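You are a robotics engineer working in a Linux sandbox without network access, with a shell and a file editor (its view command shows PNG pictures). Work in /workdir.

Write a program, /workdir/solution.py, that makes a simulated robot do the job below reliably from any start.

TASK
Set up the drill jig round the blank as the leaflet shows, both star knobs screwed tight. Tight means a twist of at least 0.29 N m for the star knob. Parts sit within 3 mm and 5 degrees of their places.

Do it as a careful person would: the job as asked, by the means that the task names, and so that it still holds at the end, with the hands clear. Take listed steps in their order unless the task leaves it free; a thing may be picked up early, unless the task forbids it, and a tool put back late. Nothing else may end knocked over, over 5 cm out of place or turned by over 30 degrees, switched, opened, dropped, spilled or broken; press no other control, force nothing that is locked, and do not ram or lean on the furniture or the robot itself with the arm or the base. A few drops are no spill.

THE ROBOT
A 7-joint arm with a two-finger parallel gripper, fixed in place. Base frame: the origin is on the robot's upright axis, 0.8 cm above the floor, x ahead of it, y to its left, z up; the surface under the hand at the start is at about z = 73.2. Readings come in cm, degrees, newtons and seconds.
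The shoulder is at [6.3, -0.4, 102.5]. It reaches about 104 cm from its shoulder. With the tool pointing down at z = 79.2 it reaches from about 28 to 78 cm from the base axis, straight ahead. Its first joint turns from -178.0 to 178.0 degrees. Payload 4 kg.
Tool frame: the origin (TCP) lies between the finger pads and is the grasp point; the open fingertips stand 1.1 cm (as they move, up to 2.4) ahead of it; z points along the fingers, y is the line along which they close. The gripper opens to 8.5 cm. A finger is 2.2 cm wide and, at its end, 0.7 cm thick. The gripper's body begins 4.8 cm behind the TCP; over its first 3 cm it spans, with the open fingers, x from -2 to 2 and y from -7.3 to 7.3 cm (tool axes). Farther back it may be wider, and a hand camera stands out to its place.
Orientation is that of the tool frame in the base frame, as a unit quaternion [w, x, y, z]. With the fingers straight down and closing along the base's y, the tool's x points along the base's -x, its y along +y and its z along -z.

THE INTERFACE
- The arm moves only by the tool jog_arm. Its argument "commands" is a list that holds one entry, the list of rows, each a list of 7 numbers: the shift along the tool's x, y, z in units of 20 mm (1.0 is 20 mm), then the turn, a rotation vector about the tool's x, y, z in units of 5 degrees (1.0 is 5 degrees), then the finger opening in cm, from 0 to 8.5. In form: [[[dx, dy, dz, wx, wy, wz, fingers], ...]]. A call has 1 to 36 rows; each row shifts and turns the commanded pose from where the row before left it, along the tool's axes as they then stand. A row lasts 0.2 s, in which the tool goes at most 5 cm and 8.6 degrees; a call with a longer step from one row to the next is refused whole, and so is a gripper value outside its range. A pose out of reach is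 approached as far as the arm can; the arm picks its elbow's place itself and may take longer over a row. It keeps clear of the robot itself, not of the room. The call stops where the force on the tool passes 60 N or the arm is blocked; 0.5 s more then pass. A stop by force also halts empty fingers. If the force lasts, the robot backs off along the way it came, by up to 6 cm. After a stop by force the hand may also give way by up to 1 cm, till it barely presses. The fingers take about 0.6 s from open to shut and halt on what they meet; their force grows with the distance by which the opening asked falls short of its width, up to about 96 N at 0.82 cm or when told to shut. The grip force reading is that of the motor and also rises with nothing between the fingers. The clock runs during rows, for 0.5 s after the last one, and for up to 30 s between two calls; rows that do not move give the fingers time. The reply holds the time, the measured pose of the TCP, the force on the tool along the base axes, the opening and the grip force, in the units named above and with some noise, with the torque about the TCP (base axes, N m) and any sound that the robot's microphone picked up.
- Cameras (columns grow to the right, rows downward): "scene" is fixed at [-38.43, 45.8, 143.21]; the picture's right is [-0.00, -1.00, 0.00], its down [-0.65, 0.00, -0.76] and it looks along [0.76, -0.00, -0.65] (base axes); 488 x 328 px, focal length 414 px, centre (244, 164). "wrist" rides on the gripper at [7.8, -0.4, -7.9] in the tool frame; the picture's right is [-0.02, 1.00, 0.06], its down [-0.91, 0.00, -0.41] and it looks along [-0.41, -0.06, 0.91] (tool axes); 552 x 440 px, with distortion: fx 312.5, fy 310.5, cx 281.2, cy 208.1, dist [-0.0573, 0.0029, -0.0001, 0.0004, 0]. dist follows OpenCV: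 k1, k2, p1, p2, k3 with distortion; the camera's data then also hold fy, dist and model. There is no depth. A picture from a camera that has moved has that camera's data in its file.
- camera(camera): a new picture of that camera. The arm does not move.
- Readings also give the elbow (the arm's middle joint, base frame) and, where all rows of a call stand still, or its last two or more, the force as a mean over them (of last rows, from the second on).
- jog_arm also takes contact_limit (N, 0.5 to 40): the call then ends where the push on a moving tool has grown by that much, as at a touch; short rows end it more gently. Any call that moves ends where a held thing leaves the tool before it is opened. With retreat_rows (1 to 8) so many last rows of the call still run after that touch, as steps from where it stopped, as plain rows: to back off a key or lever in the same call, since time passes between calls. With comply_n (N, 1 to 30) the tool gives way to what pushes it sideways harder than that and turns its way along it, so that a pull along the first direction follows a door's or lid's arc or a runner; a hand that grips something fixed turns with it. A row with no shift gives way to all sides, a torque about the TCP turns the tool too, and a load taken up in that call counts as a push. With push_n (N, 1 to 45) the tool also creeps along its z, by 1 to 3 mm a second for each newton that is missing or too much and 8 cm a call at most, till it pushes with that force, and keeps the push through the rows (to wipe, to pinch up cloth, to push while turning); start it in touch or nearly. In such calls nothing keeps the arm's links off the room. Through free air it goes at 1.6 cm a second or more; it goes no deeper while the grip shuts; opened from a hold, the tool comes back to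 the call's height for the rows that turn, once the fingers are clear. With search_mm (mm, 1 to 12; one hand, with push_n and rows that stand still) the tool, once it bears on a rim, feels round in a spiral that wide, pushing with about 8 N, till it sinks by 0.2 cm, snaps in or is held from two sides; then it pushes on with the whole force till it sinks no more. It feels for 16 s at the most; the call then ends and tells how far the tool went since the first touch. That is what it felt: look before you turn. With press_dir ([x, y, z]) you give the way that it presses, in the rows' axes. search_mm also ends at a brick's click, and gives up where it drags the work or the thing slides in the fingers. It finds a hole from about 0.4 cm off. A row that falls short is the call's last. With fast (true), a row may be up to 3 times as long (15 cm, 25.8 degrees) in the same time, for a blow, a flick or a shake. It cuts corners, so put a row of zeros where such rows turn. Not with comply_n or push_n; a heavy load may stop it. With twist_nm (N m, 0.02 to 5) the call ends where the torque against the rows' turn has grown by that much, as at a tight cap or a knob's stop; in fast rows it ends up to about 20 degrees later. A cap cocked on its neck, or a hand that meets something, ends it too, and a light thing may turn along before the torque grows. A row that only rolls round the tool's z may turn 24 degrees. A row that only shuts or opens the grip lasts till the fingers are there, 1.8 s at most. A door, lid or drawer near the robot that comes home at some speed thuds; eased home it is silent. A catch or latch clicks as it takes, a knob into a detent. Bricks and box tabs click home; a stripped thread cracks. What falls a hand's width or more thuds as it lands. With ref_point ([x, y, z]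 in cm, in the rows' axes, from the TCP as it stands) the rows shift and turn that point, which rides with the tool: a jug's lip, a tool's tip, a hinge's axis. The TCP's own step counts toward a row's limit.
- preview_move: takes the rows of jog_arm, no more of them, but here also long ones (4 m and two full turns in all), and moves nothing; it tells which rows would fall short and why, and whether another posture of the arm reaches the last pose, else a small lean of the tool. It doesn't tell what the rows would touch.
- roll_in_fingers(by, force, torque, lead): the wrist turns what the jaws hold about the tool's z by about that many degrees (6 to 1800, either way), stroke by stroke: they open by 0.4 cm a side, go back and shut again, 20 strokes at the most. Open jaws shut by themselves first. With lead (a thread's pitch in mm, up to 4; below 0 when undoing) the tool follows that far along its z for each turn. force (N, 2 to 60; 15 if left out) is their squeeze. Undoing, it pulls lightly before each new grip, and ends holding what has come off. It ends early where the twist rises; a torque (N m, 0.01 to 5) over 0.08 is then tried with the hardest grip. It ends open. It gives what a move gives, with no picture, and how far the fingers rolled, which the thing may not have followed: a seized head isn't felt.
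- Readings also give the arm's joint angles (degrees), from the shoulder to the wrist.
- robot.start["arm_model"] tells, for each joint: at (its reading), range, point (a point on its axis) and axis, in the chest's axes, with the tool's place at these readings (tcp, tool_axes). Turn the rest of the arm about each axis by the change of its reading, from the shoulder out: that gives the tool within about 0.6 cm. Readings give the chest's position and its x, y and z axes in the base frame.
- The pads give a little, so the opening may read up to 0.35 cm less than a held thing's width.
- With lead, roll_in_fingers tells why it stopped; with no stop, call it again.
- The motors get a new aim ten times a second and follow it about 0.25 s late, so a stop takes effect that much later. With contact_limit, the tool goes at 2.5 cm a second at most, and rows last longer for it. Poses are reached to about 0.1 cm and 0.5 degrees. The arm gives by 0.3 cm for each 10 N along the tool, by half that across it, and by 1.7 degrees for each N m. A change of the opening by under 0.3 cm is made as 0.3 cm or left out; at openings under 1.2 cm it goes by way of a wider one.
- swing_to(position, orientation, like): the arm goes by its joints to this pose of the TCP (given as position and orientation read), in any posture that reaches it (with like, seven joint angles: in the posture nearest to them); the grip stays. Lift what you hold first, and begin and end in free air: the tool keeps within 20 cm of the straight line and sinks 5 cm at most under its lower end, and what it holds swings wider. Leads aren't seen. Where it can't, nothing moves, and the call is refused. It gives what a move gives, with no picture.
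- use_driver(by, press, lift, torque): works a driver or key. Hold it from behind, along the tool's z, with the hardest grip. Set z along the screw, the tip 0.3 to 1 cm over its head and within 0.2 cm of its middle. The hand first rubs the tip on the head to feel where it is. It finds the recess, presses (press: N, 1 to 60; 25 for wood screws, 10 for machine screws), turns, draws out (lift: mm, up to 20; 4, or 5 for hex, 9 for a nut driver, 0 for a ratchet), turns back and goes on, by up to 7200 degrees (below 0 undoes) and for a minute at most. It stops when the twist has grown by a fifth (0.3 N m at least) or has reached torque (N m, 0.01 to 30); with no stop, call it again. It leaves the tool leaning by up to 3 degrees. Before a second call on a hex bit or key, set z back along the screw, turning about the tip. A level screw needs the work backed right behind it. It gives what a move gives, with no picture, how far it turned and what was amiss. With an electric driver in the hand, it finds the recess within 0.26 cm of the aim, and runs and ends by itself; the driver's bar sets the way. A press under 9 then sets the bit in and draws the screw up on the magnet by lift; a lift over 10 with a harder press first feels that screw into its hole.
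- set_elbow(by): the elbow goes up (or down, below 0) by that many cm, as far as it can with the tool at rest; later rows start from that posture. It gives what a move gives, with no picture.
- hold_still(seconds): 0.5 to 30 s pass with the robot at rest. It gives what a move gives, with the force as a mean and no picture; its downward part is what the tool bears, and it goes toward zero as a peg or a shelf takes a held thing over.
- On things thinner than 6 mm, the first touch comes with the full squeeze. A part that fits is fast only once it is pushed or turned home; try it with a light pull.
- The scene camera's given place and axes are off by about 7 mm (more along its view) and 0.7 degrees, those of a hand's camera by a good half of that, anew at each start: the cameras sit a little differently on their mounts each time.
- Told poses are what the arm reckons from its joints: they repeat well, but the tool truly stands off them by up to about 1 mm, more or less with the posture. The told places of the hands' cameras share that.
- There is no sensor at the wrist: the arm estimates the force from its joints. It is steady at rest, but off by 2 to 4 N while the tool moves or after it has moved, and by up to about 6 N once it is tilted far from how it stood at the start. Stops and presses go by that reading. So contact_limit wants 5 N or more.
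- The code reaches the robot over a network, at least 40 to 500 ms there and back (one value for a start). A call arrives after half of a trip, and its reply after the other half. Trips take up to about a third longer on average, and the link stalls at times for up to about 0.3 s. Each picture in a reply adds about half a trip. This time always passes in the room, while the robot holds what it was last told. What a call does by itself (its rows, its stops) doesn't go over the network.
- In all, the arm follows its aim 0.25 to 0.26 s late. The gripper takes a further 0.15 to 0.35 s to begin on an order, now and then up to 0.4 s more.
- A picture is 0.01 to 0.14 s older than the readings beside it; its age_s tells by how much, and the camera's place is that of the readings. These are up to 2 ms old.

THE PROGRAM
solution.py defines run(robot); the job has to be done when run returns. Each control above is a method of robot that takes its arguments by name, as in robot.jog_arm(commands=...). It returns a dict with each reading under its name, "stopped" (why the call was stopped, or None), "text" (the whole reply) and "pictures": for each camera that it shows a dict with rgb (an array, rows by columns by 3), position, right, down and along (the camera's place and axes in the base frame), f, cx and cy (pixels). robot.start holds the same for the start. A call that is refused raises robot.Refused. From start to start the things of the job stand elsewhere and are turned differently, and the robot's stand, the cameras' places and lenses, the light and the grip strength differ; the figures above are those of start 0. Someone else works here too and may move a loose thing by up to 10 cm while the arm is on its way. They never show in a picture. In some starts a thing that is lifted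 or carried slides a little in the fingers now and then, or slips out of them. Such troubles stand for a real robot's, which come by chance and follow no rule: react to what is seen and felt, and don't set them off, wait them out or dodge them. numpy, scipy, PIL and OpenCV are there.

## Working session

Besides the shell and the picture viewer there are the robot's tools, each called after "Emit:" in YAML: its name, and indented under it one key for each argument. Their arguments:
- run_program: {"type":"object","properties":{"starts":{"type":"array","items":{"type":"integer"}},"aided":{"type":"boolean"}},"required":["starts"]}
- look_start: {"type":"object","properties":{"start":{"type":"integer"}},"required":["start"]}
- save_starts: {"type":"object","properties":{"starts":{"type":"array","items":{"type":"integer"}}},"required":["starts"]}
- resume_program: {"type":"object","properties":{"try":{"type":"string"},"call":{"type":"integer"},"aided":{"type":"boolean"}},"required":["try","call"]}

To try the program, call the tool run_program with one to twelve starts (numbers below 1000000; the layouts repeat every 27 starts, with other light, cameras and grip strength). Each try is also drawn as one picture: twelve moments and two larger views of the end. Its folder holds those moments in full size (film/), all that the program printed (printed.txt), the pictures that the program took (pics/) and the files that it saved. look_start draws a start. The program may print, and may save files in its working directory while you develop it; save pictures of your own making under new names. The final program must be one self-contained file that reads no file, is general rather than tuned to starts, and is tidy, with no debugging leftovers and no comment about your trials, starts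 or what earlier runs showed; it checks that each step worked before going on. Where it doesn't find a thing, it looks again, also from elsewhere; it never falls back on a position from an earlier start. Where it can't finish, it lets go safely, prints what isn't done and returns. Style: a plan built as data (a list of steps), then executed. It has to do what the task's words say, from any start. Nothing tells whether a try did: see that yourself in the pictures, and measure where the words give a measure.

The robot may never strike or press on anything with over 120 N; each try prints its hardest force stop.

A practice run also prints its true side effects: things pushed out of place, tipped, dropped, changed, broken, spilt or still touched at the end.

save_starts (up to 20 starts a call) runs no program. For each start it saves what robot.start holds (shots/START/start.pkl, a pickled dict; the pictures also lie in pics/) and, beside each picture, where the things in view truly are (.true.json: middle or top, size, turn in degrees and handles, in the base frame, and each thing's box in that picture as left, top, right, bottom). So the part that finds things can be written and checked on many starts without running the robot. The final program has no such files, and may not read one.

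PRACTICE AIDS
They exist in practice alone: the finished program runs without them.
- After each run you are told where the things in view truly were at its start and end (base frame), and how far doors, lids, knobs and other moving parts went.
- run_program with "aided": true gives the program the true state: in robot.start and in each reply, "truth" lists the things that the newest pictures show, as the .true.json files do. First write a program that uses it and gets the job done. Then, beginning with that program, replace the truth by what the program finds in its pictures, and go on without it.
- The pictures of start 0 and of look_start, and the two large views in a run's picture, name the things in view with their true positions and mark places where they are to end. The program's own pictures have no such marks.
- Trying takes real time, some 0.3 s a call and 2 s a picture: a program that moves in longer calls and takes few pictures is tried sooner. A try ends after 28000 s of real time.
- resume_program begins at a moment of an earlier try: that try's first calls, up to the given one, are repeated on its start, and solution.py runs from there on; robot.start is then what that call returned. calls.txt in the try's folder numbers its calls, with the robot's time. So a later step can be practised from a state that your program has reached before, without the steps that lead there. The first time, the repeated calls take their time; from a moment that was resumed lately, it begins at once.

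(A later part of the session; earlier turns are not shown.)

```bash
cd /workdir; sed -n 1,200p runs/030_start262/log.txt | cut -c1-200
```

```text
    1 pic 1
    2 t5 jog_ n20 g8.5  -> <[ 37.06  42.68 103.68] [54.02 20.05 -0.  ]> F[-0. -1.  0.] M[ 0.3  -0.03 -0.05] op8.52/0    J[ 77  18  32  92 -15  53  13]
    3 pic 2
    4 t6 set_ n1 g0.0 {'by': 30} -> <[ 37.03  42.68 103.71] [54.02 20.05 -0.  ]> F[-0. -1.  0.] M[ 0.31 -0.03 -0.05] op8.52/0   SHORT J[ 78  18  32  92 -15  53  13]
    5 t8 jog_ n6 g8.5  -> <[36.31 39.59 90.33] [52.13 24.15  0.  ]> F[ 2. -2. -2.] M[ 0.24 -0.07  0.02] op8.52/0    J[ 69  22  22 116 -25  21  23]
    6 pic 3
    7 t13 jog_ n19 g8.5  -> <[40.64 44.53 91.18] [-57.74   0.21  -0.15]> F[-1. -0. -1.] M[-0.11 -0.28 -0.17] op8.52/0    J[ 80  50  59  73 -42  78 -81]
    8 pic 4
    9 t16 set_ n1 g0.0 {'by': 30} -> <[40.62 44.58 91.2 ] [-57.49   0.1    0.06]> F[ 0. -2. -1.] M[ 0.17 -0.17 -0.08] op8.52/0   SHORT J[  53   41    2   72   -2   67 -108]
    10 t19 jog_ n10 g8.5  -> <[40.43 44.71 91.26] [ 1.95 -0.23 -0.11]> F[-0. -1. -0.] M[ 0.05 -0.02  0.06] op8.52/0    J[ 46  42 -12  71   8  68 -56]
    11 pic 5
    12 t23 jog_ n15 g8.5  -> <[40.1  44.38 91.17] [102.5    0.07  -0.09]> F[ 1. -1. -1.] M[ 0.09 -0.15 -0.02] op8.52/0    J[ 34  45 -36  72  27  70  32]
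    13 pic 6
    14 t25 set_ n1 g0.0 {'by': 30} -> <[40.05 44.37 91.21] [102.5    0.07  -0.09]> F[ 1. -2. -1.] M[ 0.25  0.07 -0.11] op8.52/0   SHORT J[ 42  42 -21  73  15  68  40]
    15 t28 jog_ n10 g8.5  -> <[40.34 44.29 91.21] [162.05  -0.11  -0.02]> F[-0. -1. -1.] M[ 0.1  -0.13 -0.14] op8.52/0    J[ 34  45 -35  72  26  70  92]
    16 pic 7
  find_jig => None <jig base [40.8  44.77 73.26] y135.2 t0.0 m0.89> s0.955 [-0.05 -0.14  0.19  0.55  0.33 -0.24]
    17 t30 set_ n1 g0.0 {'by': 30} -> <[40.32 44.28 91.24] [162.05  -0.02   0.11]> F[ 1. -2.  0.] M[ 0.22 -0.08 -0.07] op8.52/0   SHORT J[ 43  42 -17  73  12  68 101]
    18 t35 jog_ n20 g8.5  -> <[33.31 49.49 93.88] [45.07 30.01  0.36]> F[ 1. -2. -1.] M[ 0.43 -0.11  0.25] op8.52/0    J[ 85  26  26 106  -4  22 -16]
    19 pic 8
    20 t37 jog_ n8 g8.5  -> <[21.49 63.05 93.45] [45.36 32.22 -0.26]> F[ 0. -0. -1.] M[ 0.19 -0.25 -0.07] op8.52/0    J[106  39  35  87  -4  33 -35]
    21 pic 9
    22 t40 set_ n1 g0.0 {'by': 30} -> <[21.54 63.05 93.47] [45.24 32.24 -0.23]> F[ 1. -1. -0.] M[ 0.    0.   -0.03] op8.52/0   SHORT J[ 93  36  12  86  24  35 -56]
    23 t42 jog_ n6 g8.5  -> <[15.08 52.37 95.46] [45.59  9.92  0.19]> F[-1.  0. -1.] M[-0.2  -0.19 -0.04] op8.52/0    J[ 82  29  -2  86   8  57 -42]
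    24 pic 10
    25 t44 jog_ n7 g8.5  -> <[24.95 39.46 95.22] [45.31 15.9  -0.41]> F[ 1. -1. -2.] M[ 0.05 -0.21 -0.18] op8.52/0    J[ 69  14   0 111  10  40 -30]
    26 pic 11
    27 t46 jog_ n7 g8.5  -> <[38.39 30.37 95.19] [45.24  8.2   0.31]> F[ 0. -1. -0.] M[ 0.27 -0.08  0.07] op8.52/0    J[ 44  18   1 104  -1  50   4]
    28 pic 12
    29 t49 jog_ n7 g8.5  -> <[47.09 16.55 95.17] [44.9  17.61 -0.18]> F[ 1. -2. -0.] M[ 0.26  0.   -0.06] op8.52/0    J[ 17  14   1 112 -14  39  39]
    30 pic 13
    31 t51 jog_ n7 g8.5  -> <[59.8  25.12 93.64] [45.65 32.21  0.18]> F[ 1. -0. -0.] M[ 0.13 -0.16 -0.03] op8.52/0    J[ 12  29  -7 100 -28  25  51]
    32 pic 14
    33 t54 jog_ n8 g8.5  -> <[46.14 36.88 93.9 ] [45.2  29.84 -0.12]> F[ 1. -3. -0.] M[ 0.19 -0.18  0.14] op8.52/0    J[ 49  22  10 110 -17  19  19]
    34 pic 15
  survey => None 
     <bush plate [30.65 35.8  74.74] y140.3 t0.0 m0.91>
     <blank [24.35 66.15 73.26] y151.0 t0.0 m0.84>
     <rest button [16.65 62.02 73.26] y45.3 t0.0 m0.91>
     <black bush [34.93 40.11 73.26] y45.3 t0.0 m0.90>
     <spacer [31.7  42.52 73.26] y45.3 t0.0 m0.89>
     <washer [57.68 29.23 75.14] y45.3 t0.0 m0.88>
     <star knob [17.75 56.06 73.26] y47.1 t0.0 m0.84>
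     <rest button [26.73 53.84 73.26] y45.3 t0.0 m0.84>
     <washer [52.45 34.59 75.15] y45.3 t0.0 m0.81>
     <gold bush [42.82 19.52 73.26] y45.3 t0.0 m0.76>
     <locating pin [29.04 76.96 73.26] y45.3 t0.0 m0.75>
     <spacer [68.82 28.07 73.26] y45.3 t0.0 m0.74>
     <locating pin [55.47 15.57 73.26] y45.3 t0.0 m0.74>
     <star knob [41.63 55.12 73.26] y85.5 t0.0 m0.74>
     <gold bush [34.02 60.49 73.26] y45.3 t0.0 m0.68>
     <black bush [31.95 56.21 73.26] y45.3 t0.0 m0.67>
attempt #0:rest button
pick <rest button [26.73 53.84 73.26] y45.3 t0.0 m0.84> <[26.73 53.84 77.04] [69.28 -0.    0.  ]>
    35 t79 jog_ n12 g4.0  -> <[26.72 53.98 81.5 ] [69.32  0.32  0.06]> F[-0. -1. -0.] M[ 0.14 -0.26 -0.02] op3.96/0    J[74 49 10 76 -9 56  7]
    36 pic 16
  refind <rest button [26.73 53.84 73.26] y45.3 t0.0 m0.84> view => <rest button [26.69 53.46 73.26] y45.3 t0.0 m0.89> 
    37 t81 jog_ n4 g3.0 {'contact_limit': 12} -> <[26.74 53.38 80.04] [69.32 -0.13 -0.19]> F[ 0. -2. -0.] M[ 0.29 -0.08 -0.31] op2.97/0    J[74 50 10 77 -9 54  7]
    38 t83 jog_ n8 g3.0 {'contact_limit': 12} -> <[26.67 53.49 77.04] [69.32 -0.13 -0.19]> F[ 1. -2.  0.] M[ 0.3  -0.01  0.01] op2.97/0    J[ 74  52  10  78 -10  51   7]
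    39 t84 jog_ n1 g0.0  -> <[26.68 53.49 77.07] [69.32  0.25 -0.04]> F[-1. -2. -0.] M[ 0.31 -0.24 -0.16] op1.68/90    J[ 74  52   9  78 -10  50   8]
  close_on <rest button [26.69 53.46 73.26] y45.3 t0.0 m0.89> => None <rest button [-0.04 -0.    3.81] y24.0 t179.7 m0.89>
insert #0:rest button
    40 t88 jog_ n15 g0.0  -> <[39.64 43.58 79.78] [51.44 -0.1   0.05]> F[-1. -2. -2.] M[ 0.25 -0.27 -0.33] op1.68/91    J[ 60  48  13  83 -13  51   9]
    41 pic 17
  see_held view => True <rest button [-0.09 -0.01  3.81] y24.0 t179.7 m0.60><rest button [39.57 43.51 75.97] y27.4 t0.4 m0.60>
  see_jig view #0:rest button => <jig base [40.57 44.8  73.26] y135.3 t0.0 m0.54> 
  track_jig view #0:rest button => None <jig base [40.57 44.8  73.26] y135.3 t0.0 m0.54>
    42 t91 jog_ n1 g0.0  -> <[39.48 43.72 79.54] [51.44 -0.1   0.05]> F[-1. -1. -1.] M[ 0.2  -0.29 -0.04] op1.68/91    J[ 60  48  13  83 -13  51   9]
    43 t93 jog_ n13 g0.0 {'contact_limit': 8} -> <[39.54 43.79 78.82] [51.44 -0.    0.  ]> F[ 0. -1. -0.] M[ 0.43 -0.23 -0.13] op1.68/91  as was asked; the commanded pose now lies on the row's line, a
    44 t97 jog_ n4 g0.0 {'push_n': 10, 'search_mm': 3} -> <[39.42 43.55 77.78] [51.44 -0.36 -0.21]> F[-1. -3.  0.] M[ 0.23 -0.11 -0.25] op1.68/90 ank and bears again, or is held from two sides; the co
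    45 t100 jog_ n8 g0.0 {'contact_limit': 12} -> <[39.44 43.55 77.78] [51.44 -0.2  -0.16]> F[-1. -3.  1.] M[ 0.41 -0.25 -0.13] op1.68/91  as was asked; the commanded pose now lies on the row's line, 
    46 t101 jog_ n1 g2.8  -> <[39.44 43.55 77.77] [51.44 -0.2  -0.16]> F[-0. -3.  0.] M[ 0.42 -0.24 -0.13] op2.79/0    J[ 60  49  13  84 -13  48   9]
    47 t102 jog_ n3 g2.8  -> <[39.42 43.55 81.74] [51.44 -0.1  -0.21]> F[-1. -2. -1.] M[ 0.44 -0.3  -0.05] op2.79/0    J[ 60  46  13  82 -12  53   8]
    48 pic 18
  see_jig view #0:rest button => <jig base [40.66 44.74 73.26] y135.2 t0.0 m0.62> 
  track_jig view #0:rest button => None <jig base [40.66 44.74 73.26] y135.2 t0.0 m0.62>
  proud #0:rest button => 0.14 
attempt #1:rest button
pick <rest button [16.65 62.02 73.26] y45.3 t0.0 m0.91> <[16.65 62.02 77.04] [33.28 -0.    0.  ]>
    49 t107 jog_ n13 g4.0  -> <[16.63 62.14 81.52] [33.35 -0.    0.  ]> F[-1. -2.  1.] M[ 0.33 -0.38  0.1 ] op3.99/0    J[ 88  56  18  61 -16  65 -37]
    50 pic 19
  refind <rest button [16.65 62.02 73.26] y45.3 t0.0 m0.91> view => <rest button [16.69 61.87 73.26] y45.3 t0.0 m0.85> 
    51 t108 jog_ n4 g3.0 {'contact_limit': 12} -> <[16.69 61.84 79.97] [33.35 -0.11  0.03]> F[ 1. -3. -1.] M[ 0.29  0.08 -0.05] op3.00/0    J[ 88  57  18  62 -16  63 -37]
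    52 t111 jog_ n8 g3.0 {'contact_limit': 12} -> <[16.69 61.8  77.02] [33.35 -0.11  0.03]> F[ 1. -1. -1.] M[ 0.19 -0.2  -0.11] op3.00/0    J[ 88  59  17  63 -17  60 -37]
    53 t112 jog_ n1 g0.0  -> <[16.69 61.79 77.04] [32.88 -0.11  0.03]> F[ 0. -2.  0.] M[ 0.3  -0.28 -0.14] op1.68/91    J[ 88  59  17  63 -17  60 -37]
  close_on <rest button [16.69 61.87 73.26] y45.3 t0.0 m0.85> => None <rest button [0.05 0.   3.78] y-12.4 t179.9 m0.85>
insert #1:rest button
    54 t118 jog_ n28 g0.0  -> <[41.87 45.92 79.84] [51.03  0.16 -0.2 ]> F[-0. -2. -1.] M[ 0.43 -0.27  0.04] op1.68/91    J[ 58  51  11  75 -10  55   6]
    55 pic 20
  see_held view => True <rest button [-0.12 -0.01  3.78] y-12.4 t179.9 m0.49><rest button [41.8  45.84 76.06] y63.4 t0.3 m0.49>
  see_jig view #1:rest button => <jig base [40.49 44.71 73.26] y135.2 t0.0 m0.60> 
  track_jig view #1:rest button => None <jig base [40.49 44.71 73.26] y135.2 t0.0 m0.60>
    56 t120 jog_ n1 g0.0  -> <[41.72 46.02 79.45] [51.03  0.21 -0.35]> F[ 0. -3. -0.] M[ 0.45 -0.22  0.03] op1.68/91    J[ 58  51  11  75 -11  54   6]
    57 t123 jog_ n13 g0.0 {'contact_limit': 8} -> <[41.73 45.85 78.57] [51.03  0.11 -0.31]> F[ 1. -2. -0.] M[ 0.21 -0.08  0.02] op1.68/91  as was asked; the commanded pose now lies on the row's line, 
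    58 t126 jog_ n4 g0.0 {'push_n': 10, 'search_mm': 3} -> <[41.73 45.87 77.77] [51.03 -0.4  -0.57]> F[ 0. -2. -1.] M[ 0.18 -0.07 -0.06] op1.68/90 ank and bears again, or is held from two sides; the c
    59 t128 jog_ n8 g0.0 {'contact_limit': 12} -> <[41.75 45.85 77.81] [50.93 -0.2  -0.41]> F[-1. -2. -1.] M[ 0.55 -0.24 -0.19] op1.68/91  as was asked; the commanded pose now lies on the row's line, 
    60 t129 jog_ n1 g2.8  -> <[41.74 45.86 77.7 ] [50.93 -0.3  -0.36]> F[ 0. -1.  0.] M[ 0.31 -0.24 -0.09] op2.79/0    J[ 58  53  11  76 -10  53   6]
    61 t130 jog_ n3 g2.8  -> <[41.76 45.87 81.71] [50.93 -0.25 -0.52]> F[ 0. -3. -1.] M[ 0.43  0.03 -0.23] op2.85/0    J[58 50 11 74 -9 58  5]
    62 pic 21
  see_jig view #1:rest button => <jig base [40.49 44.76 73.26] y135.2 t0.0 m0.68> 
  track_jig view #1:rest button => None <jig base [40.49 44.76 73.26] y135.2 t0.0 m0.68>
  proud #1:rest button => 0.00 
attempt #2:locating pin
pick <locating pin [29.04 76.96 73.26] y45.3 t0.0 m0.75> <[28.99 76.77 77.09] [75.28 16.    0.  ]>
    63 t135 jog_ n14 g4.0  -> <[28.97 76.76 81.5 ] [74.93 15.68  0.44]> F[ 0. -2. -2.] M[ 0.31 -0.19 -0.08] op3.99/0    J[74 74  5 21 -6 69  3]
    64 pic 22
  refind <locating pin [29.04 76.96 73.26] y45.3 t0.0 m0.75> view => <locating pin [29.08 76.66 73.26] y0.0 t0.0 m0.83> 
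    65 t137 jog_ n4 g3.0 {'contact_limit': 12} -> <[29.01 76.51 80.22] [75.49 15.91 -0.11]> F[ 0. -3. -1.] M[ 0.27 -0.13 -0.08] op3.00/0    J[74 73  5 25 -6 66  4]
    66 t139 jog_ n8 g3.0 {'contact_limit': 12} -> <[29.02 76.48 76.99] [75.47 16.3   0.03]> F[ 0. -2.  1.] M[ 0.19 -0.22  0.1 ] op3.00/0    J[74 74  4 28 -6 61  4]
    67 t141 jog_ n1 g0.0  -> <[29.02 76.48 77.01] [75.47 16.3   0.03]> F[ 0. -2.  1.] M[ 0.19 -0.24  0.09] op1.68/91    J[74 74  4 28 -6 61  4]
  close_on <locating pin [29.08 76.66 73.26] y0.0 t0.0 m0.83> => None <locating pin [-0.87  0.    3.65] y76.0 t163.7 m0.83>
insert #2:locating pin
    68 t148 jog_ n35 g0.0  -> <[44.08 40.94 79.69] [-17.4   16.56  -0.26]> F[ 0. -2. -3.] M[ 0.06 -0.25  0.04] op1.68/91    J[ 77  51  37  89 -19  42 -57]
    69 pic 23
  see_held view => True <locating pin [-0.92 -0.    3.65] y76.0 t163.7 m0.63><locating pin [44.23 40.88 75.93] y-93.0 t0.4 m0.63>
  see_jig view #2:locating pin => <jig base [40.63 44.93 73.26] y135.2 t0.0 m0.61> 
  track_jig view #2:locating pin => None <jig base [40.63 44.93 73.26] y135.2 t0.0 m0.61>
    70 t150 jog_ n1 g0.0  -> <[44.24 41.27 79.54] [-17.4   16.34  -0.3 ]> F[-1. -1. -0.] M[ 0.22 -0.31 -0.08] op1.68/90    J[ 77  51  37  88 -19  43 -57]
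    71 t153 jog_ n14 g0.0 {'contact_limit': 8} -> <[44.17 41.23 78.65] [-17.42  16.43  -0.16]> F[-0. -1. -1.] M[ 0.31 -0.44  0.17] op1.68/91  as was asked; the commanded pose now lies on the row's lin
    72 t154 jog_ n2 g0.0  -> <[44.17 41.23 78.65] [-17.4   16.45  -0.28]> F[-1. -2.  3.] M[ 0.26 -0.41  0.15] op1.68/91    J[ 77  52  37  89 -19  42 -57]
    73 t155 jog_ n2 g0.0  -> <[44.17 41.23 78.64] [-17.42  16.54  -0.14]> F[-2. -3.  7.] M[ 0.24 -0.39  0.15] op1.68/91    J[ 77  52  37  89 -19  42 -57]
    74 t156 jog_ n2 g0.0  -> <[44.16 41.22 78.64] [-17.42  16.54  -0.14]> F[-3. -4. 10.] M[ 0.21 -0.39  0.15] op1.68/90    J[ 77  52  37  89 -19  41 -57]
    75 t157 jog_ n2 g0.0  -> <[44.15 41.22 78.07] [-17.42  16.54  -0.14]> F[-2. -4.  5.] M[ 0.16 -0.24  0.05] op1.68/90    J[ 77  53  36  89 -19  41 -57]
    76 t158 jog_ n2 g0.0  -> <[44.15 41.21 78.07] [-17.38  16.47  -0.39]> F[-1. -5.  0.] M[ 0.18 -0.27  0.06] op1.68/90    J[ 77  53  37  89 -19  41 -57]
    77 t160 jog_ n10 g0.0 {'contact_limit': 12} -> <[44.13 41.23 78.01] [-17.4   16.45  -0.28]> F[ 0. -3. -1.] M[ 0.21 -0.03  0.1 ] op1.68/91  as was asked; the commanded pose now lies on the row's li
    78 t161 jog_ n2 g0.0  -> <[44.14 41.24 78.01] [-17.38  16.47  -0.39]> F[-1. -6.  3.] M[ 0.2  -0.04  0.09] op1.68/91    J[ 77  53  36  89 -19  41 -57]
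    79 t162 jog_ n2 g0.0  -> <[44.13 41.23 78.  ] [-17.42  16.54  -0.14]> F[-2. -5.  6.] M[ 0.18 -0.02  0.08] op1.68/91    J[ 77  53  36  89 -19  41 -57]
    80 t163 jog_ n2 g0.0  -> <[44.13 41.23 78.01] [-17.54  16.54  -0.13]> F[-12.  -5.  43.] M[-0.3  -0.18 -0.36] op1.68/91    J[ 77  53  36  89 -19  40 -57]
    81 t164 jog_ n2 g0.0  -> <[44.13 41.24 78.01] [-17.38  16.47  -0.39]> F[-2. -4. -0.] M[ 0.12 -0.45 -0.12] op1.68/91    J[ 77  53  36  89 -19  41 -57]
    82 t166 jog_ n1 g2.8  -> <[44.13 41.33 77.98] [-17.45  16.28   0.06]> F[ 0. -3. -1.] M[ 0.39 -0.08 -0.09] op2.79/0    J[ 76  52  36  89 -20  40 -57]
    83 t167 jog_ n2 g2.8  -> <[44.49 41.12 79.37] [-17.36   0.21   0.15]> F[-1. -2. -1.] M[ 0.43 -0.36 -0.06] op2.79/0    J[ 61  51  26  80 -25  54 -46]
    84 t168 jog_ n1 g1.1  -> <[44.47 41.12 79.35] [-17.36   0.1    0.13]> F[-1. -2. -1.] M[ 0.41 -0.34 -0.06] op0.99/0    J[ 61  51  26  81 -25  54 -46]
    85 t170 jog_ n12 g1.1 {'contact_limit': 8} -> <[44.53 41.12 78.99] [-17.36   0.11   0.02]> F[-1. -2.  1.] M[ 0.34 -0.2   0.05] op0.99/0  as was asked; the commanded pose now lies on the row's line
    86 t172 jog_ n2 g1.1  -> <[44.45 41.12 79.  ] [-17.36   0.1    0.13]> F[-0. -3.  4.] M[ 0.45 -0.28 -0.2 ] op1.05/0    J[ 61  51  26  81 -25  54 -46]
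    87 t173 jog_ n2 g1.1  -> <[44.47 41.11 78.99] [-17.36   0.08   0.24]> F[-1. -3.  7.] M[ 0.42 -0.27 -0.2 ] op1.05/1    J[ 61  51  26  81 -25  54 -46]
    88 t174 jog_ n2 g1.1  -> <[44.46 41.09 78.88] [-17.36   0.08   0.24]> F[-1. -3.  8.] M[ 0.38 -0.18 -0.17] op1.05/1    J[ 61  51  26  81 -25  54 -46]
    89 t175 jog_ n2 g1.1  -> <[44.46 41.1  78.88] [-17.38  -0.02   0.11]> F[-4. -4. 12.] M[ 0.35 -0.11 -0.17] op1.05/0    J[ 61  51  26  81 -25  54 -46]
    90 t176 jog_ n2 g1.1  -> <[44.45 41.11 78.86] [-17.38  -0.02   0.11]> F[-5. -5. 15.] M[ 0.29 -0.09 -0.16] op1.05/0    J[ 61  51  26  81 -25  54 -46]
    91 t177 jog_ n2 g1.1  -> <[44.45 41.13 78.86] [-17.38  -0.11  -0.02]> F[-7. -6. 20.] M[ 0.24 -0.02 -0.17] op1.05/2    J[ 61  51  26  80 -25  54 -46]
    92 t178 jog_ n2 g1.1  -> <[44.45 41.14 78.85] [-17.25  -0.11  -0.02]> F[-7. -6. 22.] M[ 0.18  0.01 -0.18] op1.05/3    J[ 61  51  26  80 -25  54 -46]
    93 t179 jog_ n2 g1.1  -> <[44.45 41.14 78.85] [-17.25  -0.34  -0.05]> F[-10.  -6.  28.] M[ 0.13  0.06 -0.21] op1.05/2    J[ 60  52  26  80 -25  54 -46]
    94 t181 jog_ n2 g1.1  -> <[44.45 41.14 78.84] [-17.25  -0.34  -0.05]> F[-11.  -7.  31.] M[ 0.07  0.09 -0.22] op1.05/3    J[ 60  52  26  80 -25  54 -46]
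    95 t182 jog_ n2 g1.1  -> <[44.46 41.14 78.84] [-17.25  -0.34  -0.05]> F[-13.  -7.  34.] M[ 0.06  0.15 -0.23] op1.05/3    J[ 60  52  26  80 -25  54 -46]
    96 t183 jog_ n2 g1.1  -> <[44.46 41.14 78.84] [-17.25  -0.34  -0.05]> F[-14.  -8.  38.] M[ 0.02  0.19 -0.24] op1.05/4    J[ 60  52  26  80 -25  54 -46]
    97 t184 jog_ n2 g1.1  -> <[44.46 41.14 78.84] [-17.25  -0.36   0.06]> F[-14.  -7.  40.] M[-0.03  0.23 -0.26] op1.05/3    J[ 60  52  25  80 -25  54 -46]
    98 t185 jog_ n2 g1.1  -> <[44.47 41.14 78.84] [-17.25  -0.37   0.17]> F[-15.  -7.  43.] M[ 0.08  0.27 -0.24] op1.08/5    J[ 60  51  25  80 -25  54 -46]
    99 t186 jog_ n2 g1.1  -> <[44.5  41.16 78.84] [-17.25  -0.6    0.14]> F[-17.  -9.  47.] M[ 0.01  0.34 -0.26] op1.08/4    J[ 60  52  25  80 -25  54 -46]
    100 t187 jog_ n2 g1.1  -> <[44.38 41.09 78.85] [-17.38   0.13  -0.1 ]> F[-0. -4.  1.] M[ 0.44 -0.13 -0.04] op1.05/0    J[ 61  51  26  81 -25  54 -46]
    101 t188 jog_ n1 g0.0  -> <[44.33 41.09 78.87] [-17.38   0.13  -0.1 ]> F[-2. -3.  0.] M[ 0.25 -0.26 -0.13] op0.75/89    J[ 61  51  26  81 -25  54 -46]
  check_tip <locating pin [44.43 41.16 73.93] y135.2 t0.0 m0.61> => None tip 0.785
    102 t190 jog_ n1 g3.0  -> <[44.36 41.14 78.89] [-17.38   0.13  -0.1 ]> F[-0. -2. -1.] M[ 0.35 -0.16 -0.06] op3.00/0    J[ 61  51  26  81 -25  54 -46]
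  press #2:locating pin => 0.27 
    103 t191 jog_ n1 g3.0  -> <[44.48 41.16 79.36] [-17.38   0.13  -0.1 ]> F[ 1. -2. -0.] M[ 0.31  0.06 -0.14] op3.00/0    J[ 61  51  26  80 -24  54 -46]
    104 t192 jog_ n1 g1.1  -> <[44.48 41.16 79.34] [-17.38   0.13  -0.1 ]> F[ 1. -2. -0.] M[ 0.3   0.06 -0.15] op1.08/0    J[ 61  51  26  80 -24  54 -46]
    105 t194 jog_ n12 g1.1 {'contact_limit': 8} -> <[44.5  41.16 78.84] [-17.38   0.02  -0.11]> F[-1. -2.  0.] M[ 0.36 -0.32 -0.1 ] op1.08/0  as was asked; the commanded pose now lies on the row's lin
    106 t196 jog_ n2 g1.1  -> <[44.5  41.15 78.84] [-17.38   0.23   0.03]> F[ 0. -3.  2.] M[ 0.4  -0.31 -0.06] op1.08/0    J[ 61  51  26  80 -24  54 -46]
    107 t197 jog_ n2 g1.1  -> <[44.5  41.16 78.83] [-17.38   0.23   0.03]> F[-0. -4.  5.] M[ 0.38 -0.27 -0.07] op1.08/0    J[ 61  51  26  80 -24  54 -46]
    108 t198 jog_ n2 g1.1  -> <[44.5  41.16 78.83] [-17.38   0.21   0.15]> F[-2. -3. 10.] M[ 0.31 -0.23 -0.08] op1.08/1    J[ 61  51  25  81 -24  54 -46]
    109 t199 jog_ n2 g1.1  -> <[44.5  41.15 78.83] [-17.38   0.21   0.15]> F[-1. -4. 12.] M[ 0.26 -0.22 -0.06] op1.08/0    J[ 61  51  25  81 -24  53 -46]
    110 t200 jog_ n2 g1.1  -> <[44.5  41.16 78.83] [-17.38   0.21   0.15]> F[-2. -5. 16.] M[ 0.25 -0.19 -0.07] op1.11/1    J[ 61  51  25  81 -24  53 -46]
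    111 t201 jog_ n2 g1.1  -> <[44.5  41.16 78.83] [-17.38   0.21   0.15]> F[-2. -5. 19.] M[ 0.19 -0.16 -0.08] op1.11/2    J[ 61  51  25  81 -24  53 -46]
    112 t202 jog_ n2 g1.1  -> <[44.5  41.16 78.82] [-17.38   0.32   0.17]> F[-2. -6. 22.] M[ 0.15 -0.17 -0.06] op1.11/2    J[ 61  51  25  81 -24  53 -46]
    113 t203 jog_ n2 g1.1  -> <[44.5  41.16 78.82] [-17.38   0.31   0.28]> F[-3. -6. 26.] M[ 0.13 -0.12 -0.07] op1.11/2    J[ 61  51  25  81 -24  53 -46]
    114 t204 jog_ n2 g1.1  -> <[44.5  41.17 78.82] [-17.38   0.31   0.28]> F[-4. -6. 30.] M[ 0.09 -0.11 -0.08] op1.11/3    J[ 61  51  25  81 -24  53 -46]
    115 t205 jog_ n2 g1.1  -> <[44.5  41.17 78.82] [-17.38   0.42   0.3 ]> F[-3. -6. 33.] M[ 0.03 -0.09 -0.07] op1.11/2    J[ 61  51  25  81 -24  53 -46]
    116 t206 jog_ n2 g1.1  -> <[44.5  41.17 78.82] [-17.38   0.4    0.41]> F[-4. -6. 36.] M[ 0.01 -0.08 -0.1 ] op1.11/2    J[ 61  51  25  81 -24  53 -46]
    117 t208 jog_ n2 g1.1  -> <[44.5  41.17 78.82] [-17.38   0.4    0.41]> F[-5. -7. 39.] M[-0.04 -0.03 -0.09] op1.11/3    J[ 61  51  25  81 -24  53 -46]
    118 t209 jog_ n2 g1.1  -> <[44.5  41.17 78.82] [-17.38   0.51   0.43]> F[-4. -8. 42.] M[-0.06 -0.03 -0.07] op1.11/3    J[ 61  51  25  81 -24  53 -46]
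    119 t210 jog_ n2 g1.1  -> <[44.5  41.17 78.81] [-17.38   0.5    0.54]> F[-6. -7. 47.] M[-0.1   0.04 -0.1 ] op1.11/3    J[ 61  51  25  81 -24  53 -46]
    120 t211 jog_ n2 g1.1  -> <[44.52 41.18 78.83] [-17.38   0.05  -0.34]> F[-0. -3.  1.] M[ 0.1   0.01 -0.09] op1.08/1    J[ 61  51  25  80 -24  54 -47]
    121 t212 jog_ n1 g0.0  -> <[44.49 41.11 78.91] [-17.49   0.02  -0.11]> F[-1. -5.  1.] M[ 0.45 -0.03  0.02] op0.75/91    J[ 60  51  25  80 -24  54 -47]
  check_tip <locating pin [44.43 41.16 73.93] y135.2 t0.0 m0.61> => None tip 0.785
    122 t214 jog_ n1 g3.0  -> <[44.45 41.23 78.77] [-17.49   0.02  -0.11]> F[ 2. -3. -0.] M[ 0.47  0.09 -0.02] op3.00/0    J[ 60  51  25  80 -24  54 -47]
  press #2:locating pin => 0.25 
    123 t214 jog_ n1 g3.0  -> <[44.44 41.18 79.32] [-17.49   0.02  -0.11]> F[-0. -1. -0.] M[ 0.28 -0.14 -0.06] op3.00/0    J[ 61  51  25  80 -24  54 -47]
    124 t216 jog_ n1 g1.1  -> <[44.44 41.18 79.32] [-17.49   0.02  -0.11]> F[-1. -1. -0.] M[ 0.29 -0.17 -0.05] op1.08/0    J[ 61  51  25  80 -24  54 -47]
    125 t218 jog_ n11 g1.1 {'contact_limit': 8} -> <[44.46 41.2  78.86] [-17.49   0.03  -0.23]> F[-0. -3.  2.] M[ 0.5  -0.2   0.07] op1.08/1  as was asked; the commanded pose now lies on the row's lin
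    126 t219 jog_ n2 g1.1  -> <[44.46 41.21 78.86] [-17.49   0.02  -0.11]> F[-1. -4.  4.] M[ 0.47 -0.21  0.06] op1.08/1    J[ 60  51  25  80 -24  54 -47]
    127 t220 jog_ n2 g1.1  -> <[44.45 41.19 78.85] [-17.49   0.13  -0.1 ]> F[ 0. -4.  6.] M[ 0.44 -0.06  0.04] op1.11/0    J[ 60  51  25  80 -24  54 -47]
    128 t222 jog_ n2 g1.1  -> <[44.45 41.19 78.84] [-17.49   0.21   0.15]> F[-1. -3. 10.] M[ 0.29 -0.07  0.05] op1.11/0    J[ 60  51  25  81 -24  53 -47]
    129 t223 jog_ n2 g1.1  -> <[44.45 41.19 78.84] [-17.49   0.21   0.15]> F[-2. -4. 14.] M[ 0.21 -0.04  0.04] op1.11/1    J[ 60  51  25  81 -24  53 -47]
    130 t224 jog_ n2 g1.1  -> <[44.45 41.19 78.84] [-17.49   0.21   0.15]> F[-1. -4. 17.] M[ 0.19 -0.04  0.05] op1.11/1    J[ 60  51  25  81 -24  53 -47]
    131 t225 jog_ n2 g1.1  -> <[44.45 41.2  78.84] [-17.49   0.32   0.17]> F[-2. -5. 20.] M[ 0.14 -0.01  0.06] op1.11/2    J[ 60  51  25  81 -24  53 -47]
    132 t226 jog_ n2 g1.1  -> <[44.45 41.2  78.84] [-17.49   0.32   0.17]> F[-3. -6. 23.] M[0.11 0.01 0.06] op1.11/2    J[ 60  51  25  81 -24  53 -47]
    133 t227 jog_ n2 g1.1  -> <[44.45 41.2  78.84] [-17.49   0.19   0.26]> F[-4. -6. 28.] M[0.07 0.06 0.  ] op1.11/2    J[ 60  51  25  81 -24  53 -47]
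    134 t228 jog_ n2 g1.1  -> <[44.45 41.2  78.83] [-17.49   0.19   0.26]> F[-5. -7. 31.] M[-0.03  0.07  0.04] op1.11/3    J[ 60  51  25  81 -24  53 -47]
    135 t229 jog_ n2 g1.1  -> <[44.45 41.22 78.83] [-17.49   0.31   0.28]> F[-5. -7. 34.] M[-0.02  0.06  0.04] op1.11/2    J[ 60  51  25  81 -24  53 -47]
    136 t230 jog_ n2 g1.1  -> <[44.44 41.22 78.83] [-17.49   0.29   0.39]> F[-5. -7. 37.] M[-0.03  0.08  0.03] op1.11/3    J[ 60  51  25  81 -24  53 -47]
    137 t231 jog_ n2 g1.1  -> <[44.44 41.21 78.83] [-17.49   0.27   0.51]> F[-6. -6. 40.] M[-0.04  0.14  0.01] op1.11/3    J[ 60  51  25  81 -24  53 -47]
    138 t232 jog_ n2 g1.1  -> <[44.45 41.21 78.83] [-17.49   0.27   0.51]> F[-7. -7. 43.] M[-0.1   0.15  0.  ] op1.11/3    J[ 60  51  25  81 -24  53 -47]
    139 t234 jog_ n2 g1.1  -> <[44.45 41.21 78.83] [-17.49   0.27   0.51]> F[-8. -7. 48.] M[-0.15  0.22  0.  ] op1.11/3    J[ 60  51  25  81 -24  53 -47]
    140 t235 jog_ n2 g1.1  -> <[44.41 41.18 78.84] [-17.49   0.13  -0.1 ]> F[ 0. -3.  3.] M[ 0.23 -0.03  0.11] op1.11/1    J[ 60  51  25  80 -24  54 -47]
    141 t240 jog_ n1 g0.0  -> <[44.4  41.09 78.87] [-17.49   0.15  -0.21]> F[-1. -3.  3.] M[ 0.07 -0.08  0.21] op0.75/36    J[ 60  51  25  81 -24  54 -47]
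  check_tip <locating pin [44.43 41.16 73.93] y135.2 t0.0 m0.61> => None tip 0.785
    142 t242 jog_ n1 g3.0  -> <[44.42 41.17 78.77] [-17.49  -0.05   0.34]> F[-2. -3.  0.] M[ 0.68 -0.46  0.01] op3.00/0    J[ 60  51  24  81 -24  53 -47]
  press #2:locating pin => 0.26 
PRINT Picture 3 of the leaflet: the locating pin is +0.3 cm off its height.
let_go
    143 t244 jog_ n7 g3.0  -> <[44.41 41.2  91.24] [-17.61  -0.05   0.34]> F[ 0. -1. -0.] M[ 0.37 -0.11  0.  ] op3.00/0    J[ 61  42  27  73 -19  69 -51]
    144 t248 jog_ n14 g8.5  -> <[33.22 49.53 93.95] [45.33 29.68 -0.22]> F[ 2. -1. -2.] M[ 0.16 -0.2   0.  ] op8.52/0    J[ 81  25  20 105   4  23 -23]
```

```bash
cd /workdir; for r in runs/02[4-7]_* runs/030_*; do [ -f $r/log.txt ] && echo "$(basename $r) $(grep -h 'press #' $r/log.txt | awk '{printf "%s:%s ", substr($2,1,6), $NF}' | cut -c1-150)"; done
```

```text
024_start200 #2:loc:0.02 #3:loc:-0.00 
024_start201 #2:loc:-0.02 #3:loc:-0.01 
024_start202 #2:loc:0.06 #3:loc:0.07 
024_start203 #2:loc:0.02 #3:loc:0.02 
024_start204 #1:res:-0.00 #2:loc:0.02 #3:loc:-0.00 
024_start205 #2:loc:0.02 #3:loc:0.03 #11:bl:0.02 
024_start206 #2:loc:-0.02 #3:loc:-0.02 
024_start207 #2:loc:0.05 #3:loc:0.02 
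024_start208 #2:loc:-0.02 #3:loc:0.02 
024_start209 #2:loc:-0.06 #3:loc:-0.05 
024_start210 #2:loc:0.01 #3:loc:-0.01 
024_start211 #2:loc:-0.02 #3:loc:0.00 
025_start212 #1:res:-0.02 #2:loc:0.01 #3:loc:0.02 
025_start213 #2:loc:-0.01 #3:loc:0.01 
025_start214 #2:loc:-0.03 #3:loc:0.01 
025_start215 #2:loc:0.02 #3:loc:0.05 
025_start216 #2:loc:0.05 #3:loc:0.03 
025_start217 #2:loc:-0.03 #3:loc:-0.02 
025_start218 #0:res:-0.01 #2:loc:0.01 #3:loc:-0.02 #12:wa:-0.01 
025_start219 #2:loc:-0.07 #3:loc:-0.06 #13:wa:-0.05 
025_start220 #2:loc:-0.00 #3:loc:-0.02 
025_start221 #2:loc:-0.03 #3:loc:-0.04 
025_start222 #2:loc:0.04 #3:loc:0.04 
025_start223 #2:loc:0.01 #3:loc:0.00 
026_start224 #2:loc:-0.05 #3:loc:-0.04 
026_start225 #2:loc:-0.05 #3:loc:-0.06 
026_start226 #2:loc:-0.06 #3:loc:-0.06 
026_start227 #2:loc:0.01 #3:loc:0.03 #12:wa:0.02 
026_start228 #2:loc:0.00 #3:loc:-0.03 
026_start229 #2:loc:-0.03 #3:loc:-0.03 
026_start230 #2:loc:-0.04 #3:loc:-0.03 #12:wa:-0.02 
026_start231 #2:loc:-0.01 #3:loc:0.01 
026_start232 #2:loc:-0.04 #3:loc:-0.06 #12:wa:-0.03 
026_start233 #2:loc:0.02 #3:loc:0.03 
026_start234 #2:loc:0.03 #3:loc:0.01 
026_start244 #2:loc:-0.01 #3:loc:-0.01 
027_start235 #2:loc:-0.02 #3:loc:-0.01 
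027_start236 #2:loc:0.01 #3:loc:0.01 
027_start237 #2:loc:0.13 #3:loc:-0.01 #13:wa:-0.01 
027_start238 #2:loc:0.08 #3:loc:0.08 #12:wa:0.06 
027_start239 #2:loc:-0.02 #3:loc:-0.02 
027_start240 #2:loc:0.01 #3:loc:0.03 
027_start241 #2:loc:-0.04 #3:loc:-0.04 
027_start242 #2:loc:0.02 #3:loc:0.01 
027_start243 #2:loc:-0.07 #3:loc:-0.02 
027_start245 #2:loc:-0.00 #3:loc:0.01 #12:wa:0.01 
027_start246 #2:loc:-0.02 #3:loc:-0.01 
027_start254 #2:loc:0.03 #3:loc:0.02 
030_start259 #2:loc:-0.01 #3:loc:0.01 
030_start260 #2:loc:-0.04 #3:loc:0.00 
030_start261 #2:loc:-0.00 #3:loc:0.02 
030_start262 #2:loc:0.27 #2:loc:0.25 #2:loc:0.26 #2:loc:0.23 #2:loc:0.23 #2:loc:0.22 #2:loc:0.24 #2:loc:0.23 #2:loc:0.22 #2:loc:0.24 #2:loc:0.24 #2:loc:0.23 #2:loc
030_start263 #2:loc:0.04 #3:loc:0.03 #12:wa:0.00 
030_start264 #2:loc:0.08 #3:loc:0.10 #12:wa:0.11 
030_start265 #2:loc:0.07 #3:loc:0.07 
030_start266 #2:loc:0.04 #3:loc:0.02 
030_start267 #2:loc:0.03 #3:loc:0.06 #12:wa:0.04 
030_start268 #2:loc:0.05 #3:loc:0.03 
030_start269 #2:loc:-0.04 #3:loc:-0.05 
030_start270 #2:loc:0.01 #3:loc:0.02 
```

Emit:
save_starts:
  starts: [262,264]

```text
shots/262: start.pkl, pics/000_scene.true.json, pics/000_wrist.true.json
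shots/264: start.pkl, pics/000_scene.true.json, pics/000_wrist.true.json
```

```bash
cd /workdir; cat src/d_bench.py; ls runs/030_start262
```

```text
# ---------------------------------------------------------------- the bench

class Bench:
    """Knows where things are, and moves the arm among them."""

    def __init__(self, arm):
        self.arm = arm
        self.base = self.first_yaw = self.leaflet = self.table = None
        self.loose, self.done = [], []
        self.clutter = np.zeros((0, 3))     # points on unknown things
        self.stands = []                    # points on what raised parts have hidden under them

    @property
    def level(self):
        return self.base.at[2] if self.base else TABLE_GUESS

    def seat(self, step):
        return replace(self.base, kind=step.kind, at=self.base.world(step.seat))

    def jig(self):
        return [self.base] + [self.seat(step) for step in self.done]

    def obstacles(self, near, distance=22, skip=None):
        """Points on the known things round a place."""
        points = np.vstack([self.leaflet.points] + [body.skin() for body in self.jig() + self.loose if body is not skip])
        return points[norm((points - near)[:, :2]) < distance]

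    def relief(self, margin):
        """A function that tells how high things stand within a margin round points."""
        def cells(points):
            return tuple(np.moveaxis((2 * (points - self.base.at)[..., :2] + 140).round().astype(int).clip(0, 280), -1, 0))

        tops = np.vstack([self.obstacles(self.base.at, 65), self.clutter, *self.stands])
        heights = np.full((281, 281), self.level)
        np.maximum.at(heights, cells(tops), tops[:, 2])
        heights = ndimage.maximum_filter(heights, int(4 * margin) + 1)
        return lambda points: heights[cells(points)]

    def route(self, poses, load, margin):
        """Bend a straight path sideways and upward into the lowest short one that keeps a load off all things."""
        relief, places, tolls = self.relief(margin), [], []
        shifts = np.outer(np.arange(-30, 31) / 2, rot_z(heading(poses[-1].at - poses[0].at))[:, 1])
        for pose in poses:
            points = pose.world(load) + shifts[:, None]
            lifts = (relief(points) + margin - points[..., 2]).max(1).clip(0)
            places.append(pose.at + shifts + np.outer(lifts, UP))
            brink = (5 - self.table.margin(points[:, -1])).clip(0) if self.arm.held else 0
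            stretch = self.arm.overreach(Pose(places[-1], pose.axes)).clip(0)
            tolls.append(1 + (lifts - lifts.min()) / 2 + brink + 10 * stretch)
        totals, choices = 1e6 * norm(shifts), []
        for before, after, toll in zip(places, places[1:], tolls[1:]):
            lengths = norm((after[:, None] - before)[..., :2])
            sums = totals + np.hypot(lengths, margin) * toll[:, None] + 1e6 * (lengths > 2 * margin)
            totals = sums.min(1)
            choices.append(sums.argmin(1))
        lanes = [len(shifts) // 2]
        for choice in reversed(choices):
            lanes.insert(0, choice[lanes[0]])
        count = np.arange(len(poses))
        places = np.array(places)[count, lanes]
        places[:, 2] = np.max(places[:, 2] - 1.5 * margin * (np.abs(count - count[:, None]) - .5).clip(0), 1)
        return [self.arm.within_reach(Pose(place, pose.axes)) for place, pose in zip(places, poses)]

    def travel(self, goal):
        """Take the empty hand to a pose, well over the top of the jig."""
        arm = self.arm
        arm.right_elbow()
        poses = [pose.raised(max(0, self.level + 15 - pose.at[2])) for pose in arm.path([goal], 3.5)]
        arm.move(*(self.route(poses, hand_skin(WIDE), 2.5) if self.leaflet else poses), goal, stride=4.5)

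    def carry(self, goal):
        """Take the held part to a pose slowly and no higher than need be, so that a fall does no harm."""
        arm = self.arm
        poses = [pose.raised(self.level - pose.at[2]) for pose in arm.path([goal], 1.3)]
        load = np.vstack([hand_skin(arm.held.width), arm.held.skin(), arm.held.middle])
        arm.move(*self.route(poses, load, 1.5 if arm.held.kind.block else 1), goal, stride=2)

    def view_from(self, target, distance, azimuth, tilt):
        """Look at a point, with less tilt if the arm would be cramped."""
        poses = [self.arm.viewpoint(target, distance, azimuth, less) for less in range(tilt, -1, -2)]
        self.travel(self.arm.within_reach(next((pose for pose in poses if self.arm.cramp(pose) < -8), poses[-1])))
        return self.arm.look()

    def sight_base(self):
        """A first view of the base: where the scene camera shows it, or else anywhere round the hand."""
        arm, height = self.arm, TABLE_GUESS + BASE.face
        scene = View(arm.robot.camera(camera="scene")["pictures"]["scene"])
        spotted = spot_base(scene, Chart(arm.shoulder, np.eye(3), 100, 100, .3), height)
        sweep = [arm.shoulder * [1, 1, 0] + rot_z(arm.bearing(arm.pose.at) + angle) @ [56, 0, height]
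                 for angle in (0, 25, -25, 50, -50)]
        for place in ([spotted.top] if spotted else []) + sweep:
            view = self.view_from(place, 38, arm.bearing(place), 20)
            base = outline_base(view, place)
            if base:
                return view, base
        raise Trouble("the jig base was not found")

    def find_jig(self):
        """Find the base, calibrate the hand camera on it and find the leaflet."""
        arm, sights = self.arm, [self.sight_base()]
        top, outward = sights[0][1].top, arm.bearing(sights[0][1].at)
        for side, tilt in ((0, 24), (-110, 0), (-50, 0), (50, 0), (110, 0)):
            view = self.view_from(top - rot_z(outward + side)[:, 0], 25, outward + side, tilt)
            sights.append((view, outline_base(view, top)))
        views, sights = [view for view, _ in sights], [sight for sight in sights if sight[1]]
        base = calibrate(arm.mount, sights)
        if len(sights) < 4 or base.match < .75:
            raise Trouble("the views of the jig base do not agree")
        self.base, self.first_yaw, self.leaflet = base, base.yaw, find_leaflet(views, base, outward)
        if not self.leaflet:
            raise Trouble("the leaflet was not found")

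    def survey(self):
        """Look the whole table over for the jig, the parts that are still needed and other things."""
        self.arm.unfold()
        if not self.leaflet:
            self.find_jig()
        leaflet, views, self.arm.fingers = self.leaflet, [], WIDE
        for depth, side, tilt in ((-6, 9, 30), (-4, 27, 32), (-24, 24, 10), (-24, 8, 24),
                                  (-24, -8, 8), (-24, -24, 24), (-4, -27, 32), (-6, -9, 30)):
            target = leaflet.at + leaflet.axes @ [depth, side, 0]
            views.append(self.view_from(target, 31, heading(leaflet.axes[:, 0]), tilt))
            views[-1].mask(leaflet.points)
        chart = Chart(leaflet.at - 10 * leaflet.axes[:, 0], leaflet.axes, 30, 46, .12)
        first, self.table = not self.table, self.table or Table(views, chart, self.base)
        self.follow_jig(views, chart)
        wanted = [step.kind for step in PLAN if step not in self.done]
        found = find_parts(views, chart, self.base, self.table, wanted)
        if first:
            self.stands = [np.minimum(body.skin(), [np.inf, np.inf, body.at[2] + .3]) for body in found if body.kind.rest]
        self.loose = [body for body in self.loose if body.tip] + [body for body in found if first or any(
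            old.kind is body.kind and not old.tip and norm(old.at - body.at) < 1 for old in self.loose)]
        self.clutter = find_clutter(views, chart, [self.base] + self.loose, self.table)
        places = [body.middle for body in found + [self.seat(PLAN[len(self.done)])] if body not in self.loose]
        for kind in wanted:
            if sum(body.kind is kind for body in self.loose) < wanted.count(kind):
                self.hunt(kind, views, chart, places)
                self.clutter = find_clutter(views, chart, [self.base] + self.loose, self.table)

    def follow_jig(self, views, chart):
        """Find the base anew if it has been shifted."""
        field = chart.edge_field(views, self.base.top[2])
        tries = [fit(body, views, [.5, .5, 0, 0, 0, 2]) for body in [self.base] + candidates(chart, field, self.base, 3)]
        best = max(tries, key=lambda body: body.match)
        if norm(best.at - self.base.at) > .4 or abs(wrap(best.yaw - self.base.yaw, 180)) > 2:
            self.base = replace(best, axes=rot_z(self.base.yaw + wrap(best.yaw - self.base.yaw, 180)))

    def hunt(self, kind, views, chart, places):
        """Seek a part that has fallen or been moved, and look closely at the likeliest places."""
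        model, known, seen = replace(self.base, kind=kind), self.jig() + self.loose, []
        places = spot_colour(model, views, chart, known, self.table)[:8] + places
        guesses = [find_fallen(model, place, views, self.table, known, 6) for place in places]
        while guesses and len(seen) < 3 and all(body.match < .68 for body in seen):
            guess = max(guesses, key=lambda body: body.match)
            guesses = [body for body in guesses
                       if norm(body.middle - guess.middle) > 1.5 and body.match > guess.match - .15]
            seen.append(self.inspect(guess))
        best = max(seen, key=lambda body: body.match, default=None)
        if best and best.match > .55:
            self.loose.append(best)

    def inspect(self, guess):
        """A part near a guess, in whatever attitude close views from three sides show."""
        arm, place, options = self.arm, guess.middle, []
        points = self.obstacles(place, 35)
        for side, tilt in product(range(-100, 101, 25), range(0, 61, 12)):
            pose = arm.viewpoint(place, 22 + guess.size / 2, arm.bearing(place) + side, tilt)
            sight = pose.axes @ arm.mount.axes[:, 2]
            screened = norm(self.leaflet.points[:, None] - place + np.outer(range(4, 22, 2), sight)).min() < 1.5
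            if arm.reaches(pose) and not screened and hand_gaps(pose, points, WIDE).min(initial=9) > 2:
                options.append((tilt * (1 + abs(side) / 100), sight, pose))
        if len(options) < 3:
            return guess
        chosen = max(combinations(options, 3), key=lambda three: min(
            .6, *(norm(a[1] - b[1]) for a, b in combinations(three, 2))) - sum(option[0] for option in three) / 600)
        views, arm.fingers = [], WIDE
        for _, _, pose in chosen:
            self.travel(pose)
            views.append(arm.look())
        model, known = replace(self.base, kind=guess.kind), self.jig() + self.loose
        spots = spot_colour(model, views, Chart(place, np.eye(3), 7, 7, .12), known, self.table)[:2]
        body = max((find_fallen(model, spot, views, self.table, known, 16)
                    for spot in [place] + [spot for spot in spots if norm(spot - place) > guess.size / 2]),
                   key=lambda body: body.match)
        if body.kind in (PIN, SPACER, WASHER) and body.tip > 110:
            body = body.flipped()
        if body.tip < (2 if body.kind.block else 8):
            body = body.posed(body.middle, rot_z(body.yaw))
        gap = body.skin()[:, 2].min() - self.level
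        return replace(body, at=body.at - gap * (gap < .3) * UP)

    def refind(self, part, view):
        """A loose part as a close view shows it, or None if it is no longer there."""
        if part.tip:
            seen = fit(part, [view], [.3, .3], (8, 5, 3, 2))
            return part if seen.match > .35 and norm(seen.at - part.at) < .5 else None
        chart = Chart(part.at, np.eye(3), part.size + 3, part.size + 3, .08)
        near = norm((chart.points - part.at)[..., :2]) < 1.5
        found = [fit(body, [view], [.5, .5, 0, 0, 0, 3 * bool(part.kind.block or part.kind.lobes)], (4, 3, 2, 2))
                 for body in [part] + candidates(chart, chart.edge_field([view, view], part.top[2]), part, 2, near)]
        found = [body if norm(body.at - part.at) < .4 else confirm(body, [view], self.table) for body in found]
        best = max(found, key=lambda body: body.match)
        return best if best.match > .3 else None

    def see_jig(self, view, step):
        """The base as a close view of it and of the parts on it shows it."""
        others = self.jig()[1:] + [view.tool.carry(self.arm.held) if self.arm.held else self.seat(step)]
        marks = tuple(self.seat(done).face_edges() + [*done.seat, 0, 0, 0] for done in self.done if not done.screw)
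        base = jig = replace(self.base, match=0., marks=marks)
        hand = Pose(view.tool.at, np.eye(3))
        for count, (x, y, yaw) in enumerate(sorted(product(range(-2, 3), range(-2, 3), range(-3, 4)), key=norm)):
            guess = Pose(hand.at + [x, y, 0], rot_z(6 * yaw)).carry(hand.take(jig))
            guess = fit(guess, [view], [.5, .5, 0, 0, 0, 2], (10, 6, 4, 3, 2), others)
            if guess.match > base.match + .03:
                base = guess
            if base.match > max(.6, .8 - count / 100):
                break
        if base.match < .45:
            raise Trouble("the jig is not where it was")
        return replace(base, marks=())

    def track_jig(self, view, step):
        self.base = self.see_jig(view, step)

    def free_spots(self, size):
        """Spots for a part on the table, the roomiest and nearest first."""
        chart = Chart(self.table.at, self.table.axes, *self.table.half, 1)
        spots = chart.points + self.level * UP
        bare = self.relief(.5)(spots) <= self.level
        room = np.minimum(ndimage.distance_transform_edt(bare), self.table.margin(spots) - 2)
        far = norm((spots - self.arm.shoulder)[..., :2])
        cost = norm(spots - self.arm.pose.at) - 12 * np.minimum(room - size, 3) + 5 * (far - 63).clip(0)
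        good = (room > 1.9) & (far > 36) & (far < 73) & (np.indices(far.shape).sum(0) % 2 == 0)
        return spots[good][np.argsort(cost[good])]


calls.txt
film
film.png
log.pkl
log.txt
pics
printed.txt
solution.py
```

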